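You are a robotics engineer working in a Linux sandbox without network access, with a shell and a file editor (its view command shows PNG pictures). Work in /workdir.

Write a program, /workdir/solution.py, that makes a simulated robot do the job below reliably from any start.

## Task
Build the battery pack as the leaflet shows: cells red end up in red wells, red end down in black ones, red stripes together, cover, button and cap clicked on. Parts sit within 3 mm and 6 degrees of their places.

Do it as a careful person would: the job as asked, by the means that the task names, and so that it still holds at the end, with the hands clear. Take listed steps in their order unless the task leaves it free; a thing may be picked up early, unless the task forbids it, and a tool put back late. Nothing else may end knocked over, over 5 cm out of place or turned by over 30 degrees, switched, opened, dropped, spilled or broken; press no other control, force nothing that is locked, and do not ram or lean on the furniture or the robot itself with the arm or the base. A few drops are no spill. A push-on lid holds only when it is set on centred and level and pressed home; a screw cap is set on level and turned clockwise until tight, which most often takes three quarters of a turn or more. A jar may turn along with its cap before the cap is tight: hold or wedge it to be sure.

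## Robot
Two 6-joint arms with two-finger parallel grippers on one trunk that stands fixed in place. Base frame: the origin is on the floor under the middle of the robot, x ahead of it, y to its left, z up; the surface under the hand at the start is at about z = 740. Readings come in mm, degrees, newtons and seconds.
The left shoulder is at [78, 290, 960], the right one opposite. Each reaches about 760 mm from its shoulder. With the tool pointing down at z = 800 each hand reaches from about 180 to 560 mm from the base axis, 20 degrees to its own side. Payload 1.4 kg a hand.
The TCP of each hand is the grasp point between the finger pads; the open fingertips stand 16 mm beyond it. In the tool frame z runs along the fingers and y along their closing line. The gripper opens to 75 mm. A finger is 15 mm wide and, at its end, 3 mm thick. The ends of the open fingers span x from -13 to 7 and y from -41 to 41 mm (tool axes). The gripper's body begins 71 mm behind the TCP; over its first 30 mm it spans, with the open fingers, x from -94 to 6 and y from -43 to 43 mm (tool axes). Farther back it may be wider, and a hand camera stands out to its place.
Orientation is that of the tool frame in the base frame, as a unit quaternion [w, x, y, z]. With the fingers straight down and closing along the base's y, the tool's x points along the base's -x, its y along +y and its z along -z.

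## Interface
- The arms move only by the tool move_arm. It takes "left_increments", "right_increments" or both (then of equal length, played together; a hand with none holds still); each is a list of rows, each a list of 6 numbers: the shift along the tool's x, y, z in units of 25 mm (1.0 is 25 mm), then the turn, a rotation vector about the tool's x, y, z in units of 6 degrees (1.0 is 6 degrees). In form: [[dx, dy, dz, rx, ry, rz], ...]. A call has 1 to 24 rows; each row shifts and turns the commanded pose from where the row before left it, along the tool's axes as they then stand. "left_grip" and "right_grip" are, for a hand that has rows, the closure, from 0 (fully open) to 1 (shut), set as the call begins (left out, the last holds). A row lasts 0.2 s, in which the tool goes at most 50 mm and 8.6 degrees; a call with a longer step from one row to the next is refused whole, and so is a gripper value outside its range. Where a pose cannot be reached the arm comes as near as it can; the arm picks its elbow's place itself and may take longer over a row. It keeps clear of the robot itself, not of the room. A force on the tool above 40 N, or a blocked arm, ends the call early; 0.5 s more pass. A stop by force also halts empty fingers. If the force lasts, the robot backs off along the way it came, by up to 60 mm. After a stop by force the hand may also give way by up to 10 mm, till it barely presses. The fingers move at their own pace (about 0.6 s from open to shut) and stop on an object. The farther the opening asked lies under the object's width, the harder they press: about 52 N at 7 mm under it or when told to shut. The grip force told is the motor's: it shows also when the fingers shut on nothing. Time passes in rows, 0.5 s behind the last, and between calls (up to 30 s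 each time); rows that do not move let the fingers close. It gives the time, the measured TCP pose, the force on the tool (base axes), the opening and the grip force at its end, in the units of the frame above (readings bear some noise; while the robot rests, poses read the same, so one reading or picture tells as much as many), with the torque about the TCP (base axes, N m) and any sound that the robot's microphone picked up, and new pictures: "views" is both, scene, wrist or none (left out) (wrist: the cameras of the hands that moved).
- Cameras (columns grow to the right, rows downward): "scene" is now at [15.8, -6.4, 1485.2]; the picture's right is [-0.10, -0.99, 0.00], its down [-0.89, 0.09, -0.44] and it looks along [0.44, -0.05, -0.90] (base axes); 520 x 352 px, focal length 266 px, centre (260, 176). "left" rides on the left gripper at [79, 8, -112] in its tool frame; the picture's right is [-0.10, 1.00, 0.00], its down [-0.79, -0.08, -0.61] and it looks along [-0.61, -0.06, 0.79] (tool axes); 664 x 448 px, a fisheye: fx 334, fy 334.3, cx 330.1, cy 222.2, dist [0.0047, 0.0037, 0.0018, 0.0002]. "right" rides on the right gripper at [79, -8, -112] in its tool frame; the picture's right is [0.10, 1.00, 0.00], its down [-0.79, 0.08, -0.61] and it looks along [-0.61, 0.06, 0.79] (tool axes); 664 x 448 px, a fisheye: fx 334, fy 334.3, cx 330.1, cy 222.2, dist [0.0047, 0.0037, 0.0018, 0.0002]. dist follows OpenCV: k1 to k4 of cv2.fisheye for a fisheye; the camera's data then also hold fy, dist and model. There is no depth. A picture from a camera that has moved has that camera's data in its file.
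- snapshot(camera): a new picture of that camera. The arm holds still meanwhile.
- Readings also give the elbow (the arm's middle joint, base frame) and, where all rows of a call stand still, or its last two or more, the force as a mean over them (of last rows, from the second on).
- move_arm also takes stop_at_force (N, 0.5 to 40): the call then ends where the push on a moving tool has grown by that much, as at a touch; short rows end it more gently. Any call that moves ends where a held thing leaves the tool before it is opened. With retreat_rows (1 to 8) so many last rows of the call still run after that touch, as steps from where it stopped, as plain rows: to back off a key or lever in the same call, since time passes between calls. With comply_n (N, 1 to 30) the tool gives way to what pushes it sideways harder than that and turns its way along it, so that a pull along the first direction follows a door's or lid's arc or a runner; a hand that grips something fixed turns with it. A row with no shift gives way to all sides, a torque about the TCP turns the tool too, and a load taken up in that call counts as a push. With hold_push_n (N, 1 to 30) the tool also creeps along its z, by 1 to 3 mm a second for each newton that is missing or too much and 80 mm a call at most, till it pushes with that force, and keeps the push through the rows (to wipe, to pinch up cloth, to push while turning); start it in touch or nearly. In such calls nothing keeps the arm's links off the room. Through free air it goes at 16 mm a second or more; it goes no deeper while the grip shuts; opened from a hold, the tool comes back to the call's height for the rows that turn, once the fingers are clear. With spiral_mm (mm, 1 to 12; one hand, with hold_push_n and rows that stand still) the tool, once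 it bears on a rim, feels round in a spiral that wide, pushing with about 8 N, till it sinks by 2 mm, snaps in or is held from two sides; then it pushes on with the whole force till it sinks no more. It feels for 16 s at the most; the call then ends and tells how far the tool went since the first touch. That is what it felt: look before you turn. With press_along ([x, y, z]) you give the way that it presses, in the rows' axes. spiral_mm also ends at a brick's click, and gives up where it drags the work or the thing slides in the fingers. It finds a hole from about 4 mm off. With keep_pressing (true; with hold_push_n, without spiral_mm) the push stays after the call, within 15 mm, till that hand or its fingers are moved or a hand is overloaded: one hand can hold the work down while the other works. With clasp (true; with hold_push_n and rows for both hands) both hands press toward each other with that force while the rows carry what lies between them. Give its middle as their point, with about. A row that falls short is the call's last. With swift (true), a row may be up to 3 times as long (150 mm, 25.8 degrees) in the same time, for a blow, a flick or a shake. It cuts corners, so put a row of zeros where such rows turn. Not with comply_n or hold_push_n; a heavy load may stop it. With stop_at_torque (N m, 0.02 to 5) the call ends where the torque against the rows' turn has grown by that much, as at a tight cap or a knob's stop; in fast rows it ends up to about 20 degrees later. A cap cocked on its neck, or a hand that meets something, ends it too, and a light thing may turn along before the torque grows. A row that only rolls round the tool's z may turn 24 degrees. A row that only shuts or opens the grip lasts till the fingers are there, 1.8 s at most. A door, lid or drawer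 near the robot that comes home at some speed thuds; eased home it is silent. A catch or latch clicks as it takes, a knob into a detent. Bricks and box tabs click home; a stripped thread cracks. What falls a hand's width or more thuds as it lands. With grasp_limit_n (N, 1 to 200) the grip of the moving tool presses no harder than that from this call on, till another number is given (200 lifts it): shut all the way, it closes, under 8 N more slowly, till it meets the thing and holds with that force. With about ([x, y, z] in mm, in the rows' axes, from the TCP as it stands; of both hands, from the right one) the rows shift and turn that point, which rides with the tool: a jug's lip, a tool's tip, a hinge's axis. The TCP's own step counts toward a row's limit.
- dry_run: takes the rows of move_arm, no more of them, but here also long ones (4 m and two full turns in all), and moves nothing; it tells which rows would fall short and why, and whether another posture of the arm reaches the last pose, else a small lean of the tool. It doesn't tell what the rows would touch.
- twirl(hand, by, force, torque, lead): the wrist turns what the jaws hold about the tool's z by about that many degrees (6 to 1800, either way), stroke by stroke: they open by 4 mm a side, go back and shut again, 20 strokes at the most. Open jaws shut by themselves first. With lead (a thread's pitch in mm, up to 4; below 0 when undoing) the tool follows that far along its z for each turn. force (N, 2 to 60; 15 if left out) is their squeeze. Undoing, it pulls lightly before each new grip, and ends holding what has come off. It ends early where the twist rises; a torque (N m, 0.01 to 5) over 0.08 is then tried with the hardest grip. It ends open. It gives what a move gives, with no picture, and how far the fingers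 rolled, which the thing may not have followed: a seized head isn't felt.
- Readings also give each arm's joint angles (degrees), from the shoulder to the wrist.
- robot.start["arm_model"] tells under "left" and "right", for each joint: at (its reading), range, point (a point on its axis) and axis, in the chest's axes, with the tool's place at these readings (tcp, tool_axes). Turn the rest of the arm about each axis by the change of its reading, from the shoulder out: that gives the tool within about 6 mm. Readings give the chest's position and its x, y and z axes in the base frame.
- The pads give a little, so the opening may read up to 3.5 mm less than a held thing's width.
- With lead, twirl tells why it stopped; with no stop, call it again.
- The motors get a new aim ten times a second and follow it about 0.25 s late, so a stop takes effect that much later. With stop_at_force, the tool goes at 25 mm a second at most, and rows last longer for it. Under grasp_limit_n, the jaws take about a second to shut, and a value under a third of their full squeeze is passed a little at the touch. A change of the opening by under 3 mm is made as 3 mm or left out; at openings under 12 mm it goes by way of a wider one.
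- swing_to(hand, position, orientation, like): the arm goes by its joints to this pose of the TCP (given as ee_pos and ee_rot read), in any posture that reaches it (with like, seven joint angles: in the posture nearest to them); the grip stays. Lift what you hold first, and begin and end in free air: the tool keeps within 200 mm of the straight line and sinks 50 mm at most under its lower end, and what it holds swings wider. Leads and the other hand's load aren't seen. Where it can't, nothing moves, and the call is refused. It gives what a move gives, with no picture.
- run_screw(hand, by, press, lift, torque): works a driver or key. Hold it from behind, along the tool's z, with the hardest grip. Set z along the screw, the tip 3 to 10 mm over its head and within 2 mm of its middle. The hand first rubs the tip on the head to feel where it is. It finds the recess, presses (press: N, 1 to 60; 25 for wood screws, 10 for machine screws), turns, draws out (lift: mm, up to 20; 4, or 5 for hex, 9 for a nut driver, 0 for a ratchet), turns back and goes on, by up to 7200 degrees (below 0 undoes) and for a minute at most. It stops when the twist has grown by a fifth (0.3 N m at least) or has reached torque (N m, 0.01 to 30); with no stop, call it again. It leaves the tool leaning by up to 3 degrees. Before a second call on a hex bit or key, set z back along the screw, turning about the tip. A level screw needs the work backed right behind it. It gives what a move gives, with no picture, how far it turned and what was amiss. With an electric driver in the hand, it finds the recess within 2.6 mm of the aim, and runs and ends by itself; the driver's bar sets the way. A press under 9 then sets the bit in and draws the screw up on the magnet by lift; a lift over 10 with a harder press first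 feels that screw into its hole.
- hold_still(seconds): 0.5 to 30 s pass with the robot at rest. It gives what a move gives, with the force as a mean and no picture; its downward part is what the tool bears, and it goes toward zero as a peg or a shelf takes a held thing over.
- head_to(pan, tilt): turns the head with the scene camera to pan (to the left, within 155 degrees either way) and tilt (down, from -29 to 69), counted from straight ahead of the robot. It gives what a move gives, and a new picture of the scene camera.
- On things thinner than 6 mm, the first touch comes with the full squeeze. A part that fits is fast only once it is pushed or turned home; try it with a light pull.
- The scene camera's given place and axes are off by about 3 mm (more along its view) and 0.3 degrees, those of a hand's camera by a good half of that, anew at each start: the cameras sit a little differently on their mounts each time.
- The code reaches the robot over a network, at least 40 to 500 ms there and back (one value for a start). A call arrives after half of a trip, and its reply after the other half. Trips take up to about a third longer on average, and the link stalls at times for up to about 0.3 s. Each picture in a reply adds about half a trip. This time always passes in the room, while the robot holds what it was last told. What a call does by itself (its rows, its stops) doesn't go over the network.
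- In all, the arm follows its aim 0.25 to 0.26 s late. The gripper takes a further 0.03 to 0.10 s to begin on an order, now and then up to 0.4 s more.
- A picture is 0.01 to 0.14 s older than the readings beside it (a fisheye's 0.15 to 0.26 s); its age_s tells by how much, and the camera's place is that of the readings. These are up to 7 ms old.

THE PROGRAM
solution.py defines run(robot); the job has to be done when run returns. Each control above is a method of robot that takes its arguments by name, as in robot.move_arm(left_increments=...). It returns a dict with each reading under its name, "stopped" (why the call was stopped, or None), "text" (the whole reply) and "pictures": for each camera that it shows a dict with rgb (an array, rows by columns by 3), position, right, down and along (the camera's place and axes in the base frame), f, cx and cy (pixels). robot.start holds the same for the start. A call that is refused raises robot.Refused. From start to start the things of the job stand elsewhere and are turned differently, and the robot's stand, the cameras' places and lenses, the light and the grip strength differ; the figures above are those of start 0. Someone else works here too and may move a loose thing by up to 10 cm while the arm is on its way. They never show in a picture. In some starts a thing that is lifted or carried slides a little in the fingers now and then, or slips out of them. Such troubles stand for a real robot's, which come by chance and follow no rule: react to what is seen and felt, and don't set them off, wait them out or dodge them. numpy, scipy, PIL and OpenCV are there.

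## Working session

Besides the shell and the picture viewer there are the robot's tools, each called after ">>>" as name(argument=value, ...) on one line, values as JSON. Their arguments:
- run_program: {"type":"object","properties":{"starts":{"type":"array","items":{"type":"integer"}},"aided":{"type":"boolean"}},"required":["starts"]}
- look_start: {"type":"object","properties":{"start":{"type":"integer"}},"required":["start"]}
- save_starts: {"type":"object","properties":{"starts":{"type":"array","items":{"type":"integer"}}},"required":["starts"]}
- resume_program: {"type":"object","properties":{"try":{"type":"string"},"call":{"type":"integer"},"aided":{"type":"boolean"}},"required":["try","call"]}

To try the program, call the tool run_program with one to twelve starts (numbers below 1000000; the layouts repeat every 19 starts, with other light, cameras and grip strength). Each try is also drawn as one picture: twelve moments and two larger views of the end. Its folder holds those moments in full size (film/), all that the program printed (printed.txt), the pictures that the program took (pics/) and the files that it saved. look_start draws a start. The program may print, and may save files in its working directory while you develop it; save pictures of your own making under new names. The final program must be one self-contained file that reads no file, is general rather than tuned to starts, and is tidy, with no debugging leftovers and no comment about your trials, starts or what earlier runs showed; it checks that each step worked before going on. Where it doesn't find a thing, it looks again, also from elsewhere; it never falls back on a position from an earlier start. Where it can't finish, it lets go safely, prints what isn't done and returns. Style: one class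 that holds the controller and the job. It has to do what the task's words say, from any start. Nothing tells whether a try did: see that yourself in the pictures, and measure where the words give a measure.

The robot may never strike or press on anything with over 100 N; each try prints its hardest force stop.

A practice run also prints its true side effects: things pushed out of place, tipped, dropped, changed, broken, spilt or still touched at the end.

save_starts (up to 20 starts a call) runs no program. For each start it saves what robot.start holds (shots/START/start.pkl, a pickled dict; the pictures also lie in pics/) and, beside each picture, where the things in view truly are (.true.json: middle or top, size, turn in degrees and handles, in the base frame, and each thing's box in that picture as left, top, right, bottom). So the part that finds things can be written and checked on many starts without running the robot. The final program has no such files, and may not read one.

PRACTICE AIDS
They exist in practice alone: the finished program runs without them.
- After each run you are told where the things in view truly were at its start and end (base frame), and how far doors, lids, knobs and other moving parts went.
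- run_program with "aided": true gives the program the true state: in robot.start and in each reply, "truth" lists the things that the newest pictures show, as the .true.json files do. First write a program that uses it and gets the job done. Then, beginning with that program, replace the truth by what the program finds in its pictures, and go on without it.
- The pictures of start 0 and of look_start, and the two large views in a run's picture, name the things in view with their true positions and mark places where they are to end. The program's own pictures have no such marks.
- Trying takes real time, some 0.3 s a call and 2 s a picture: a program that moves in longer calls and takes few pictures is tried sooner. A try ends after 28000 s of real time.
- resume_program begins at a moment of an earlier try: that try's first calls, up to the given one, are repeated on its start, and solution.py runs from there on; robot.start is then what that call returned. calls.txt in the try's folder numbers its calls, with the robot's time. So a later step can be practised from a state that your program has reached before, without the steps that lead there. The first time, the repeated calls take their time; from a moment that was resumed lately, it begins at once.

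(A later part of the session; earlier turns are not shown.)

```bash
cd /workdir; cat src/a_geom.py src/b_solid.py src/c_parts.py
```

```text
"""Builds the battery pack of the leaflet with two arms and their hand cameras.

Every part is a small solid model. Pictures are matched to these models by colour and by edges, which gives
the true pose of the hand, of the part to take, of the part in the fingers and of the pack built so far.
A planner picks the hand, the grasp and any stops on the way for a new grip; after each placing a picture
tells whether the part sits. Lengths are in mm, angles in degrees, poses are 4 x 4 matrices in the base frame.
"""
import cv2
import numpy as np
from scipy.spatial import ConvexHull
from scipy.spatial.transform import Rotation


class Record:
    """A bundle of named values."""

    def __init__(self, **values):
        vars(self).update(values)


# ---------------------------------------------------------------- poses (single, or arrays of them)

UP = np.array([0.0, 0.0, 1.0])


def pose(position=(0, 0, 0), rotation=np.eye(3)):
    T = np.zeros(np.broadcast_shapes(np.shape(position)[:-1], np.shape(rotation)[:-2]) + (4, 4))
    T[..., :3, :3], T[..., :3, 3], T[..., 3, 3] = rotation, position, 1
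    return T


def shift(x=0.0, y=0.0, z=0.0):
    return pose(np.stack(np.broadcast_arrays(x, y, z), -1))


def turn(axis, angle):
    i, j = {"x": (1, 2), "y": (2, 0), "z": (0, 1)}[axis]
    T = pose(np.zeros(np.shape(angle) + (3,)))
    T[..., i, i] = T[..., j, j] = np.cos(np.radians(angle))
    T[..., j, i] = np.sin(np.radians(angle))
    T[..., i, j] = -T[..., j, i]
    return T


def inv(T):
    back = np.swapaxes(T[..., :3, :3], -1, -2)
    return pose(-(back @ T[..., :3, 3:])[..., 0], back)


def apply(T, points):
    points = np.asarray(points, float)
    return points @ np.swapaxes(T[..., :3, :3], -1, -2) + (T[..., None, :3, 3] if points.ndim > 1 else T[..., :3, 3])


def length(v):
    return np.linalg.norm(v, axis=-1)


def unit(v):
    return v / (length(v)[..., None] + 1e-12)


def angle_between(a, b):
    return np.degrees(np.arccos(np.clip((unit(a) * unit(b)).sum(-1), -1, 1)))


def heading(v):
    return np.degrees(np.arctan2(v[..., 1], v[..., 0]))


def moved(T, twist):
    """T shifted by a twist's first three numbers and turned about its own origin by the rest, in base axes."""
    twist = np.asarray(twist, float)
    turned = Rotation.from_rotvec(np.radians(twist[..., 3:])).as_matrix() @ T[..., :3, :3]
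    return pose(T[..., :3, 3] + twist[..., :3], turned)


def twist_between(A, B):
    """The twist that takes pose A to pose B."""
    turned = Rotation.from_matrix(B[..., :3, :3] @ np.swapaxes(A[..., :3, :3], -1, -2)).as_rotvec()
    return np.concatenate([B[..., :3, 3] - A[..., :3, 3], np.degrees(turned)], -1)


def line_between(A, B, step, turn_step=6.0):
    """Poses from just after A to B, evenly spaced."""
    twist = twist_between(A, B)
    count = int(np.ceil(max(length(twist[:3]) / step, length(twist[3:]) / turn_step, 1e-6)))
    return moved(A, np.outer(np.arange(1, count + 1) / count, twist))


def spread(*sigmas, axes=np.eye(4)):
    """The covariance of a twist whose sigmas are given along the axes of a pose."""
    both = np.kron(np.eye(2), axes[:3, :3])
    return both @ np.diag(np.square(np.array(sigmas, float))) @ both.T


# ---------------------------------------------------------------- solid models

SIDE_LIGHT = np.array([0.58, 0.54, 0.45])  # on an upright face, as a share of the light on a level one


def rect(long, wide, radius=0.0, at=(0, 0)):
    """A rectangle's outline, anticlockwise, with rounded corners if a radius is given."""
    angles = np.radians([0, 22.5, 45, 67.5, 90] if radius else [0])
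    return np.array([(at[0] + sx * (long / 2 - radius) + radius * np.cos(a + k * np.pi / 2),
                      at[1] + sy * (wide / 2 - radius) + radius * np.sin(a + k * np.pi / 2))
                     for k, (sx, sy) in enumerate([(1, 1), (-1, 1), (-1, -1), (1, -1)]) for a in angles])


def disc(diameter, at=(0, 0), sides=20):
    angles = np.arange(sides) * 2 * np.pi / sides
    return np.c_[np.cos(angles), np.sin(angles)] * diameter / (1 + np.cos(np.pi / sides)) + at


def loft(low, high, colour, holes=(), shiny=False):
    """The convex solid between two outlines of equally many points, less its convex holes."""
    n, corners = len(low), np.vstack([low, high])
    middle = corners.mean(0)
    low_next, high_next = np.roll(low, -1, 0), np.roll(high, -1, 0)
    normals = np.vstack([np.cross(high_next - low, high - low_next),
                         np.cross(low - middle, low_next - middle).sum(0),
                         np.cross(high - middle, high_next - middle).sum(0)])
    on_face = np.vstack([low, low[0], high[0]])
    normals = unit(normals) * np.sign(((on_face - middle) * normals).sum(1))[:, None]
    side = np.arange(n)
    return Record(normals=normals, offsets=(corners @ normals.T).max(0), corners=corners, middle=middle,
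                  radius=np.linalg.norm(corners - middle, axis=1).max(), colour=np.array(colour, float),
                  holes=holes, shiny=shiny, painted=False,
                  starts=np.vstack([low, high, low]), ends=np.vstack([low_next, high_next, high]),
                  faces=np.c_[np.r_[side, side, side], np.r_[[n] * n, [n + 1] * n, (side - 1) % n]])


def prism(outline, z0, z1, colour, holes=(), shiny=False, frame=np.eye(4)):
    low, high = (apply(frame, np.c_[outline, np.full(len(outline), z)]) for z in (z0, z1))
    return loft(low, high, colour, holes, shiny)


def patch(outline, z, colour, shiny=False, frame=np.eye(4)):
    """A mark painted on a face."""
    mark = prism(outline, z - 0.05, z + 0.05, colour, shiny=shiny, frame=frame)
    top = slice(len(outline), 2 * len(outline))
    mark.starts, mark.ends, mark.faces, mark.painted = mark.starts[top], mark.ends[top], mark.faces[top], True
    return mark


def side_patches(outline, half_width, colour):
    """The same mark on both long sides; the outline is given in x and z."""
    return [patch(outline * [1, s], half_width, colour, frame=turn("x", 90 * s)) for s in (1, -1)]


def model(solids, step=2.0, **facts):
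    """A rigid thing made of solids, with points strung along all their edges."""
    columns = []
    for solid in solids:
        for piece in (solid, *solid.holes):
            along = piece.ends - piece.starts
            counts = np.ceil(np.linalg.norm(along, axis=1) / step - 0.377).astype(int)
            edge = np.repeat(np.arange(len(counts)), counts)
            share = np.concatenate([(np.arange(n) + 0.5) / max(n, 1) for n in counts])
            columns.append((piece.starts[edge] + along[edge] * share[:, None], unit(along)[edge],
                            piece.normals[piece.faces[edge]], np.full(len(edge), piece is not solid)))
    points, tangents, normals, hollow = (np.concatenate(c) for c in zip(*columns))
    corners = np.vstack([s.corners for s in solids])
    low, high = corners.min(0), corners.max(0)
    return Record(solids=solids, points=points, tangents=tangents, normals=normals, hollow=hollow,
                  corners=corners, low=low, high=high, middle=(low + high) / 2,
                  radius=np.linalg.norm(high - low) / 2, **facts)


def near_ray(origin, rays, middle, radius):
    way = middle - origin
    reach = way @ way - radius ** 2
    return np.flatnonzero(rays @ way > np.sqrt(reach)) if reach > 0 else np.arange(len(rays))


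def crossing(solid, origin, rays):
    """Where rays enter and leave a convex solid, and by which faces."""
    slope = rays @ solid.normals.T
    slope[slope == 0] = 1e-12
    t = (solid.offsets - solid.normals @ origin) / slope
    entering, leaving = np.where(slope < 0, t, -np.inf), np.where(slope > 0, t, np.inf)
    face_in, face_out, rows = entering.argmax(1), leaving.argmin(1), np.arange(len(rays))
    return entering[rows, face_in], leaving[rows, face_out], face_in, face_out


def cast(things, origin, rays, favoured=0):
    """What the rays meet first: its distance, index among the things, shaded colour and shine.

    The first so many things are favoured: they show even where they sink a little into the others.
    """
    n = len(rays)
    hit = Record(depth=np.full(n, np.inf), thing=np.full(n, -1), colour=np.full((n, 3), 90.0),
                 shiny=np.zeros(n, bool))
    for index, thing in enumerate(things):
        near = near_ray(origin, rays, apply(thing.pose, thing.model.middle), thing.model.radius)
        if not len(near):
            continue
        start, local = apply(inv(thing.pose), origin), rays[near] @ thing.pose[:3, :3]
        slack = 4.0 * (index >= favoured) * (hit.thing >= 0) * (hit.thing < favoured)
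        for solid in thing.model.solids:
            k = near_ray(start, local, solid.middle, solid.radius)
            if not len(k):
                continue
            t, end, face, _ = crossing(solid, start, local[k])
            keep = (t < end) & (t > 0) & (t < hit.depth[near[k]])
            k, t, end = k[keep], t[keep], end[keep]
            normal, colour = solid.normals[face[keep]], np.tile(solid.colour, (len(k), 1))
            for hole in solid.holes:
                h = near_ray(start, local[k], hole.middle, hole.radius)
                t0, t1, _, face = crossing(hole, start, local[k[h]])
                inside = (t0 <= t[h] + 0.5) & (t[h] < t1) & (t0 < t1)
                h = h[inside]
                t[h], normal[h], colour[h] = t1[inside], -hole.normals[face[inside]], hole.colour
            keep = (t < end) & (t < hit.depth[near[k]] - slack[near[k]])
            k = near[k[keep]]
            sky = np.clip(normal[keep] @ thing.pose[2, :3], -0.3, 1)[:, None]
            hit.depth[k], hit.thing[k], hit.shiny[k] = t[keep], index, solid.shiny
            hit.colour[k] = colour[keep] * (sky + (1 - sky) * SIDE_LIGHT)
    return hit


# ---------------------------------------------------------------- the things on the bench
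# A part's frame has its origin in the middle of its foot and x along the pack, with the red end at -x.

BOARD, TABLE, OAK, PAPER = (215, 195, 150), (118, 93, 68), (186, 146, 95), (225, 218, 200)
SLATE, BLACK, WHITE, WELL, DARK = (80, 85, 92), (57, 57, 56), (232, 228, 208), (122, 108, 104), (20, 20, 20)
RED, GREEN, LACQUER, STRIPE, TEAL = (215, 78, 64), (100, 150, 93), (62, 132, 77), (225, 92, 78), (50, 90, 90)
COPPER, YELLOW, ORANGE, STEEL, LABEL = (155, 88, 44), (215, 175, 45), (238, 128, 50), (175, 175, 175), (200, 175, 115)
TAB = (130, 55, 30)

BOARD_SIZE, BOARD_MIDDLE, BOARD_HEIGHT = (800, 290), (0, -30), 12
RACK_HOLES = [(-240 + 50 * i, -75 + 27 * j) for i in range(-2, 3) for j in (-1, 1)]
PITCH = 21.5
WELLS = [(PITCH * i, PITCH * j / 2, i % 2 == 0) for j in (1, -1) for i in range(-2, 3)]  # x, y, whether it is red
PINS = ((-32.2, -21), (52.5, 21))

GROUND = model([prism(rect(1200, 785, at=(60, 162)), -50, -BOARD_HEIGHT, TABLE)], step=1000)
BENCH = model([prism(rect(*BOARD_SIZE, at=BOARD_MIDDLE), -BOARD_HEIGHT, 0, BOARD),
               prism(rect(140.3, 76.1, 10.6), 0, 6.8, OAK, [prism(rect(122, 57.8, 3), 0.2, 6.81, DARK)]),
               prism(rect(236, 88, at=(-240, -75)), 0, 17.8, OAK,
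                     [prism(disc(19.8, at, 12), 0.5, 17.81, (100, 75, 45)) for at in RACK_HOLES])], step=5)
FIXTURES = model([*BENCH.solids[1:], prism(rect(112, 49, at=(165, -115)), 0, 9, OAK)], step=1000)
LEAFLET = model([prism(rect(297, 420, at=(148.5, 0)), -3, 0, PAPER, frame=turn("y", -60))], step=8)
SURROUNDINGS = model([prism(rect(100, 2000, at=(720, 0)), -50, 900, STEEL),  # the walls to the right and behind
                      prism(rect(2000, 100, at=(0, 610)), -50, 900, STEEL),
                      prism(rect(3000, 3000), -50, -BOARD_HEIGHT - 0.5, STEEL),  # the robot's stand
                      loft(np.c_[disc(216, (542, 138), 10), np.full(10, -12)],  # a heap of cloth
                           np.c_[disc(130, (545, 135), 10), np.full(10, 120)], TEAL)], step=1000)
FLOORS = (GROUND, BENCH, SURROUNDINGS)
TRAY = model([prism(rect(119.5, 55.2, 3.8), 0, 14.2, SLATE, [prism(rect(112.1, 47.7, 2), 3.3, 14.21, SLATE)]),
              *side_patches(rect(12.3, 9.4, at=(-49.8, 9.5)), 27.6, RED)])
CRADLE = model([prism(rect(112.3, 48.1, 4), 0, 24.6, WHITE,
                      [prism(disc(18.3, (x, y)), 3, 24.61, WELL) for x, y, _ in WELLS]),
                *(mark for x, _, red in WELLS[:5]
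                  for mark in side_patches(rect(16, 8.5, at=(x, 20.2)), 24.05, RED if red else BLACK))])
CELL = model([prism(disc(18), 0, 58, GREEN), prism(disc(18), 58, 65, RED), patch(disc(7.2, sides=12), 65, STEEL, True),
              patch(disc(14, sides=12), 0, STEEL, True, turn("x", 180))], step=1.3)
CARRIER = model([prism(rect(112, 47.6, 3.3), 0, 10.7, BLACK),
                 prism(rect(107, 42.3), 10.7, 13.3, BLACK, [prism(rect(104, 39.3), 10.6, 13.31, BLACK)]),
                 patch(rect(2, 35.6, at=(-55, 0)), 13.3, RED), *side_patches(rect(12.3, 10.6, at=(-46, 5.4)), 23.8, RED),
                 *(patch(disc(8.5, (x, y), 12), 10.7, STEEL) for x, y, _ in WELLS),
                 *(prism(disc(5.2, (x, s * y), 8), 10.7, 24.7, BLACK) for x, y in PINS for s in (-1, 1)),
                 *(prism(disc(3, at, 6), 24.7, 28.7, BLACK) for at in PINS)])
NARROW_BAR, WIDE_BAR = (model([prism(rect(size, 36.4), 0, 0.6, COPPER, shiny=True),
                               prism(rect(13.7, 1.2), 0.6, 12.6, TAB, shiny=True)], step=1.3) for size in (16.1, 37.5))
CIRCUIT = model([prism(rect(111.8, 48.9), 0, 1.2, LACQUER, [prism(disc(3.8, at, 10), -0.01, 1.21, DARK) for at in PINS], True),
                 prism(rect(25.3, 25.4, at=(-11, 0)), 1.2, 17.4, BLACK), patch(rect(10.2, 38.3, at=(-48.8, 0)), 1.2, STRIPE),
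                 *(patch(rect(20.2, 1.8, at=(-11, y)), 17.4, LABEL) for y in (-9, -3, 3, 9)),
                 *(prism(rect(a, b, at=(x, y)), 1.2, 1.7, BLACK) for a, b, x, y in (
                     (6, 12, -35, 4), (10, 10, 16, 8), (8, 6, 16, -10), (8, 6, 32, -9), (12, 4, 34, 9), (4, 14, 45, 0)))])
COVER = model([prism(rect(120.1, 57, 4), 0, 79, SLATE, [prism(rect(116, 53), -0.01, 79.01, DARK)]),
               prism(rect(120, 56.8), 79, 81, SLATE, [prism(rect(29, 29, at=(-11, 0)), 78.99, 81.01, DARK)]),
               *(prism(rect(77.4, 5.8, at=(-17.1, y)), 81, 85.6, BLACK) for y in (-23, 23)),
               prism(rect(21.6, 30.9, 3, (42.4, 0)), 81, 86, BLACK, [prism(rect(17.1, 24.7, 1, (42.4, 0)), 80.9, 86.01, BLACK)]),
               *side_patches(rect(12.3, 78.2, at=(-50.1, 39.1)), 28.5, RED),
               *side_patches(rect(62, 15.3, at=(8, 41.6)), 28.5, LABEL)])
CAP = model([prism(rect(34, 34, 3.3), 0, 12.7, YELLOW)], step=1.3)
BUTTON = model([prism(rect(16.1, 23.9, 2.2), 0, 15.5, ORANGE)], step=1.0)

# The hand, in the tool frame. A finger's sections: z, front and back in x, thickness.
FINGER_SECTIONS = ((15.1, 6.2, -5.9, 2.7), (-11.4, 6.1, -25.8, 7.5), (-50.5, 6.2, -48.1, 23.6), (-66, 6.2, -56, 23.6))


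def finger(side):
    cuts = [np.array([(front, 0, z), (front, side * thick, z), (back, side * thick, z), (back, 0, z)])
            for z, front, back, thick in FINGER_SECTIONS]
    return model([loft(a, b, BLACK) for a, b in zip(cuts, cuts[1:])], step=1.0)


FINGERS = {side: finger(side) for side in (-1, 1)}
PALM = model([prism(rect(110, 140, at=(-44, 0)), -130, -61, BLACK)], step=100)


def thing(shape, T, **facts):
    return Record(model=shape, pose=T, **facts)


def hand_things(tool, opening):
    return [thing(FINGERS[s], tool @ shift(y=s * opening / 2)) for s in (-1, 1)] + [thing(PALM, tool)]
```

```bash
cd /workdir; cat src/d_vision.py src/e_arm.py
```

```text
# ---------------------------------------------------------------- pictures

def make_view(picture, camera_pose=None):
    """A picture with its lens and camera pose; x of that pose is right, y down, z ahead."""
    given = Rotation.from_matrix(np.array([picture["right"], picture["down"], picture["along"]]).T)
    given = pose(picture["position"], given.as_matrix())
    fisheye = picture.get("model") == "fisheye"
    return Record(rgb=np.asarray(picture["rgb"], np.uint8), given=given,
                  pose=given if camera_pose is None else camera_pose, gain=np.ones(3, np.float32),
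                  focal=np.array([picture["f"], picture.get("fy", picture["f"])]),
                  centre=np.array([picture["cx"], picture["cy"]]) - PIXEL_OFFSET[fisheye],
                  dist=np.array(picture["dist"]) if fisheye else None, blockers=[])


PIXEL_OFFSET = {True: 0.0, False: 0.5}


def lens_factor(view, theta):
    k, t2 = view.dist, theta * theta
    return 1 + t2 * (k[0] + t2 * (k[1] + t2 * (k[2] + t2 * k[3])))


def project(view, points):
    p = (points - view.pose[:3, 3]) @ view.pose[:3, :3]
    if view.dist is None:
        scale = 1 / np.maximum(p[..., 2], 1.0)
    else:
        r = np.hypot(p[..., 0], p[..., 1]) + 1e-9
        theta = np.arctan2(r, p[..., 2])
        scale = theta * lens_factor(view, np.minimum(theta, 1.5)) / r
    return p[..., :2] * scale[..., None] * view.focal + view.centre


def rays_through(view, pixels):
    p = (pixels - view.centre) / view.focal
    if view.dist is None:
        return unit(np.c_[p, np.ones(len(p))]) @ view.pose[:3, :3].T
    theta = r = np.hypot(p[:, 0], p[:, 1]) + 1e-9
    for _ in range(4):
        theta = r / lens_factor(view, theta)
    return np.c_[p * (np.sin(theta) / r)[:, None], np.cos(theta)] @ view.pose[:3, :3].T


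def in_picture(view, pixels, border=3):
    height, width = view.rgb.shape[:2]
    inside = ((pixels > border) & (pixels < [width - 1 - border, height - 1 - border])).all(-1)
    return inside & (np.linalg.norm(pixels - view.centre, axis=-1) < 1.06 * view.focal[0]
                     if view.dist is not None else True)


def sample(image, pixels):
    """The image's values at pixels given as an array of two axes."""
    pixels = pixels.astype(np.float32)
    return cv2.remap(image, pixels[..., 0], pixels[..., 1], cv2.INTER_LINEAR, borderMode=cv2.BORDER_REPLICATE)


def smoothed(view, sigma):
    return cv2.GaussianBlur(view.rgb.astype(np.float32), (0, 0), sigma) * view.gain


def expected_edges(view, targets, others, most=900):
    """The edges of the targets that this view should show, with the change of colour across each."""
    eye, parts = view.pose[:3, 3], []
    for index, thing in enumerate(targets):
        m = thing.model
        facing = np.einsum("nij,nj->ni", m.normals, unit(apply(inv(thing.pose), eye) - m.points)) > 0
        sharp = (m.normals[:, 0] * m.normals[:, 1]).sum(1) < 0.7
        k = np.flatnonzero((facing[:, 0] != facing[:, 1]) & (sharp | ~m.hollow) | sharp & (facing[:, 0] | m.hollow))
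        parts.append((apply(thing.pose, m.points[k]), m.tangents[k] @ thing.pose[:3, :3].T, np.full(len(k), index), k))
    points, tangents, owner, number = (np.concatenate(c) for c in zip(*parts))
    pixels = project(view, points)
    along = project(view, points + 0.1 * tangents) - pixels
    along_share = np.linalg.norm(along, axis=1) * np.linalg.norm(points - eye, axis=1) / (0.1 * view.focal[0])
    k = np.flatnonzero(in_picture(view, pixels) & (along_share > 0.2))
    if len(k) > 3 * most:
        k = np.sort(np.random.default_rng(0).choice(k, 3 * most, replace=False))
    points, pixels, owner, number, across = points[k], pixels[k], owner[k], number[k], unit(along[k])[:, ::-1] * [1, -1]
    things = [*targets, *others, *view.blockers]
    offsets = np.array([-1.5, -0.1, 0.1, 1.5])[:, None, None]
    hit = cast(things, eye, rays_through(view, (pixels + offsets * across).reshape(-1, 2)), len(targets))
    depth, met, colour = hit.depth.reshape(4, -1), hit.thing.reshape(4, -1), hit.colour.reshape(4, -1, 3)
    gap = depth - np.linalg.norm(points - eye, axis=1)
    own = ((met[1:3] == owner) & (abs(gap[1:3]) < 1.0 + depth[1:3].clip(0, 2000) / 250)).any(0)
    free = ((met == owner) | (gap > -4)).all(0)
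    change, shiny = colour[3] - colour[0], hit.shiny.reshape(4, -1)[[0, 3]].any(0)
    contrast = np.linalg.norm(change, axis=1) / (np.linalg.norm(colour[3] + colour[0], axis=1) / 2 + 60)
    is_edge = np.linalg.norm(colour[2] - colour[1], axis=1) > 0.4 * np.linalg.norm(change, axis=1)
    k = np.flatnonzero(own & free & is_edge & (contrast > 0.09))
    return Record(points=points[k], pixels=pixels[k], across=across[k], change=unit(change[k]), shiny=shiny[k],
                  contrast=contrast[k], owner=owner[k], number=number[k], view=view)


def edge_motion(edges, pivot):
    """How the edges' pixels move with a twist of their things about the pivot."""
    view, arm = edges.view, edges.points - pivot
    by_shift = np.stack([project(view, edges.points + 0.01 * e) - edges.pixels for e in np.eye(3)], -1) / 0.01
    return np.concatenate([by_shift, np.radians(np.cross(arm[:, None], by_shift))], -1)


def edge_strength(edges, slope, brightness):
    """How well colour slopes, one row for each edge point, agree with the expected change."""
    size = np.linalg.norm(slope, axis=-1)
    agreed = np.maximum(np.einsum("nkc,nc->nk", slope, edges.change), 0.25 * size)
    return np.where(edges.shiny[:, None], size, agreed) / (brightness + 60)


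def edge_candidates(edges, reach):
    """The three likeliest places of each edge point along its normal: offsets and weights."""
    steps = np.arange(-reach - 1, reach + 1.1, 0.5)
    image, along = smoothed(edges.view, 0.6), edges.across[:, None, ::-1] * [1, -1]
    line = edges.pixels[:, None] + steps[:, None] * edges.across[:, None]
    profile = sum(sample(image, line + s * along) for s in (-1, 0, 1)) / 3
    slope = (profile[:, 3:] - profile[:, :-3]) / 1.5
    score = edge_strength(edges, slope, np.linalg.norm(profile[:, 3:] + profile[:, :-3], axis=-1) / 2)
    raw = np.linalg.norm(slope, axis=-1)
    raw = np.where(edges.shiny[:, None], raw, np.maximum(np.einsum("nkc,nc->nk", slope, edges.change), 0.25 * raw))
    before, here, after = raw[:, :-2], raw[:, 1:-1], raw[:, 2:]
    peak = np.where((here > before) & (here >= after), score[:, 1:-1], 0)
    fine = 0.25 * (before - after) / np.minimum(before - 2 * here + after, -1e-6)
    best = np.argsort(-peak, 1)[:, :3]
    offset = np.take_along_axis(steps[2:-3] + 0.25 + fine, best, 1)
    strength = np.take_along_axis(peak, best, 1)
    usual = 0.012 + 0.06 * np.minimum(edges.contrast, 1)[:, None]
    return offset, strength ** 2 / (strength ** 2 + usual ** 2)


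def rough_twist(all_edges, motions, centre, cov, rounds=4, count=700):
    """The twist, drawn from the given spread, that lays most edges on slopes of their pictures."""
    rng, root = np.random.default_rng(0), np.linalg.cholesky(cov + 1e-9 * np.eye(6))
    best, width = np.zeros(6), 1.0
    wobble = np.sqrt(np.mean(np.concatenate([((m @ root) ** 2).sum((1, 2)) for m in motions])))
    for _ in range(rounds):
        draws = best + width * rng.standard_normal((count, 6)) * (np.arange(count) > 0)[:, None]
        score = -0.01 * (draws ** 2).sum(1) * sum(min(len(m), 250) for m in motions) / 6
        sigma = float(np.clip(wobble * width / 6, 1.0, 4.0))
        for edges, motion in zip(all_edges, motions):
            k = np.unique(np.linspace(0, len(motion) - 1, 250).astype(int))
            image = smoothed(edges.view, sigma)
            at = edges.pixels[k, None] + np.einsum("nij,kj->nki", motion[k], centre + draws @ root.T)
            a, b = (sample(image, at + s * sigma * edges.across[k, None]) for s in (-1, 1))
            strength = edge_strength(Record(change=edges.change[k], shiny=edges.shiny[k]), b - a,
                                     np.linalg.norm(a + b, axis=-1) / 2)
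            score += (strength / (strength + 0.04 + 0.25 * edges.contrast[k, None])).sum(0)
        best, width = draws[score.argmax()], width * 0.45
    return centre + root @ best


def fit_twist(find_edges, start, cov, sign=1, search=False, reaches=(5, 3)):
    """Refines a pose by edges. find_edges(pose) lists the edges expected in each view at that pose.

    sign is 1 for the pose of a thing and -1 for that of the camera. The result tells the pose, what the
    edges alone know of it (information), its covariance and the share of edge points that were met.
    """
    T, prior = start, np.linalg.inv(cov)
    fit = Record(pose=T, information=np.zeros((6, 6)), cov=cov, support=0.0, count=0)
    for reach in ((None,) if search else ()) + tuple(reaches):
        all_edges = [e for e in find_edges(T) if len(e.points) > 2]
        if not all_edges:
            return fit
        motions = [sign * edge_motion(e, T[:3, 3]) for e in all_edges]
        home = twist_between(T, start)
        if reach is None:
            T = moved(T, rough_twist(all_edges, motions, home, cov))
            continue
        J = np.concatenate([np.einsum("nij,ni->nj", m, e.across) for e, m in zip(all_edges, motions)])
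        offset, weight = (np.concatenate(c) for c in zip(*[edge_candidates(e, reach) for e in all_edges]))
        trust = np.concatenate([np.full(len(m), min(1, 60 / len(m)) / 0.5 ** 2) for m in motions])
        step = np.zeros(6)
        for sigma in np.geomspace(reach / 1.6, 0.7, 8):
            share = weight * np.exp(-0.5 * ((offset - (J @ step)[:, None]) / sigma) ** 2)
            total = share.sum(1)
            share = share / (total + 0.05)[:, None] * weight * trust[:, None]
            information = (J * share.sum(1)[:, None]).T @ J
            step = np.linalg.solve(information + prior, J.T @ (share * offset).sum(1) + prior @ home)
        T = moved(T, step)
        met = (weight * (abs(offset - (J @ step)[:, None]) < 1.2)).max(1)
        fit = Record(pose=T, information=information, cov=np.linalg.inv(information + prior),
                     support=float(met.mean()), count=len(met), met=met, edges=all_edges)
    return fit


def fit_things(things, views, others, cov, search=False, reaches=(5, 3)):
    """The pose of a thing, and of any that move with it, from views whose cameras are known."""
    middle = things[0].pose @ pose(things[0].model.middle)

    def find_edges(T):
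        trial = [thing(t.model, T @ inv(middle) @ t.pose) for t in things]
        return [expected_edges(v, trial, others) for v in views]

    fit = fit_twist(find_edges, middle, cov, 1, search, reaches)
    fit.pose = fit.pose @ pose(-things[0].model.middle)
    return fit


def from_elsewhere(view, T):
    """The view with another guess of its camera's pose. What blocks the view rides with the camera."""
    blockers = [thing(b.model, T @ inv(view.pose) @ b.pose) for b in view.blockers]
    return Record(**{**vars(view), "pose": T, "blockers": blockers})


def fit_camera(view, marks, others, cov, search=False, reaches=(5, 3)):
    """The pose of a camera from things whose poses are known."""
    return fit_twist(lambda T: [expected_edges(from_elsewhere(view, T), marks, others)], view.pose, cov, -1, search, reaches)


# ---------------------------------------------------------------- the arms

HANDS = ("left", "right")
SIDE = {"left": 1, "right": -1}
JOINT_RANGE = np.array([[-148, 173], [-88, 118], [24, 175], [-88, 88], [2, 178], [-118, 118]], float)
STIFFNESS = np.array([80.0, 80, 80, 10, 10, 10])  # N m for each radian by which a joint trails its command
FRICTION = np.array([0.15, 0.35, 0.4, 0.4, 0.15, 0.2])  # degrees by which a moving joint trails
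LINK_LOADS = ((1.3, (0, 0, 132)), (1.0, (-30, 0, 122)), (0.45, (0, 0, 37)), (0.35, (0, 0, 25)), (0.7, (9, 0, 76)))
SHOULDER, UPPER_ARM, FOREARM, WRIST, TOOL_OFFSET = (60, 300, 960), 264, (-60, 0, 245), 74, (44, 0, 166)
POINTING_DOWN = turn("y", 180)

# What a calibration holds: a twist of the shoulder, joint offsets, the sag of joints 2 to 5 for each N m,
# and a twist of the tool; with the values and the sigmas that are assumed before anything is measured.
UNCALIBRATED = np.r_[0, 0, -4, 0, -1, 0, np.zeros(6), 0.1, 0.1, 0.5, 0.5, np.zeros(6)]
CALIBRATION_SIGMA = np.r_[10, 5, 5, 0.5, 0.8, 0.1, [1.6] * 6, 0.08, 0.08, 0.4, 0.4, [0.6] * 3, [0.15] * 3]


def joint_frames(hand, q):
    """The frames of the six joints and of the tool."""
    s, q = SIDE[hand], np.moveaxis(np.asarray(q, float), -1, 0)
    links = (pose(np.multiply(SHOULDER, (1, s, 1))) @ turn("z", -s * q[0]), shift(20) @ turn("y", q[1]),
             shift(z=UPPER_ARM) @ turn("y", q[2]), pose(FOREARM) @ turn("y", q[3]),
             shift(z=WRIST) @ turn("x", -s * (q[4] - 90)), turn("z", -s * q[5]), pose(TOOL_OFFSET))
    frames = [links[0]]
    for link in links[1:]:
        frames.append(frames[-1] @ link)
    return frames


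def tool_at(hand, q):
    return joint_frames(hand, q)[-1]


def joints_for(hand, T):
    """The joint angles that put the tool at T; beyond the reach the elbow's angle falls out of its range."""
    s, R = SIDE[hand], T[..., :3, :3]
    w = T[..., :3, 3] - R @ TOOL_OFFSET - np.multiply(SHOULDER, (1, s, 1))
    swivel = heading(w)
    M = turn("z", -swivel)[..., :3, :3] @ R
    pitch = np.arctan2(M[..., 0, 2], M[..., 2, 2]) % (2 * np.pi)
    r, z = length(w[..., :2]) - 20 - WRIST * np.sin(pitch), w[..., 2] - WRIST * np.cos(pitch)
    fore = np.hypot(FOREARM[0], FOREARM[2])
    bend = np.arccos(np.clip((r * r + z * z - UPPER_ARM ** 2 - fore ** 2) / (2 * UPPER_ARM * fore), -1, 1))
    lift = np.arctan2(r, z) - np.arctan2(fore * np.sin(bend), UPPER_ARM + fore * np.cos(bend))
    elbow = bend + np.arctan2(-FOREARM[0], FOREARM[2])
    return np.degrees(np.stack([np.radians(-s * swivel), lift, elbow, pitch - lift - elbow,
                                np.pi / 2 + s * np.arcsin(np.clip(M[..., 1, 2], -1, 1)),
                                -s * np.arctan2(M[..., 1, 0], M[..., 1, 1])], -1))


def range_left(q):
    return np.minimum(q - JOINT_RANGE[:, 0], JOINT_RANGE[:, 1] - q).min(-1)


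def torques(hand, frames, point, force, joints=6):
    """What a force at a point asks of the first so many joints."""
    axes = zip((2, 1, 1, 1, 0, 2), (-SIDE[hand], 1, 1, 1, -SIDE[hand], -SIDE[hand]))
    return np.stack([(j < joints) * sign * (np.cross(point - F[..., :3, 3], force) * F[..., :3, axis]).sum(-1) / 1000
                     for j, (F, (axis, sign)) in enumerate(zip(frames, axes))], -1)


def joint_error(hand, calibration, true_q):
    frames = joint_frames(hand, true_q)
    load = sum(torques(hand, frames, apply(frames[j], centre), -9.81 * mass * UP, j + 1)
               for j, (mass, centre) in enumerate(LINK_LOADS, 1))
    return calibration[6:12] + np.r_[0, calibration[12:16], 0] * load


def shoulder_error(hand, calibration):
    shoulder = pose(np.multiply(SHOULDER, (1, SIDE[hand], 1)))
    return moved(shoulder, calibration[:6]) @ inv(shoulder)


def true_tool(hand, calibration, q):
    """Where the tool truly is when the joints read q."""
    true_q = q + joint_error(hand, calibration, q + joint_error(hand, calibration, q))
    return shoulder_error(hand, calibration) @ tool_at(hand, true_q) @ moved(np.eye(4), calibration[16:])


def readings_for(hand, calibration, T):
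    """What the joints read when the tool truly is at T."""
    true_q = joints_for(hand, inv(shoulder_error(hand, calibration)) @ T @ inv(moved(np.eye(4), calibration[16:])))
    q = true_q - joint_error(hand, calibration, true_q)
    q[..., 2] = np.where(true_q[..., 2] < JOINT_RANGE[2, 0] - 8, 0, q[..., 2])
    return q


def calibrate(hand, calibration, sightings, mount):
    """Fits a calibration to the camera poses that pictures gave. Returns it and its covariance."""
    prior = np.diag(CALIBRATION_SIGMA ** -2.0)
    q, seen, weight = (np.array([getattr(s, name) for s in sightings]) for name in ("q", "camera", "weight"))
    for _ in range(2):
        here = true_tool(hand, calibration, q) @ mount
        J, miss = camera_motion(hand, calibration, q, mount), twist_between(here, seen)
        surprise = np.einsum("ni,nij,nj->n", miss, weight, miss)
        weighted = np.swapaxes(J, 1, 2) @ weight / np.maximum(1, surprise / max(20, 3 * np.median(surprise)))[:, None, None]
        cov = np.linalg.inv(prior + (weighted @ J).sum(0))
        calibration = calibration + cov @ (np.einsum("nij,nj->i", weighted, miss) + prior @ (UNCALIBRATED - calibration))
    return calibration, cov


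def camera_motion(hand, calibration, q, mount):
    """How the camera's pose changes with each number of the calibration."""
    here = true_tool(hand, calibration, q) @ mount
    return np.stack([twist_between(here, true_tool(hand, calibration + 0.01 * e, q) @ mount) / 0.01
                     for e in np.eye(len(calibration))], -1)
```

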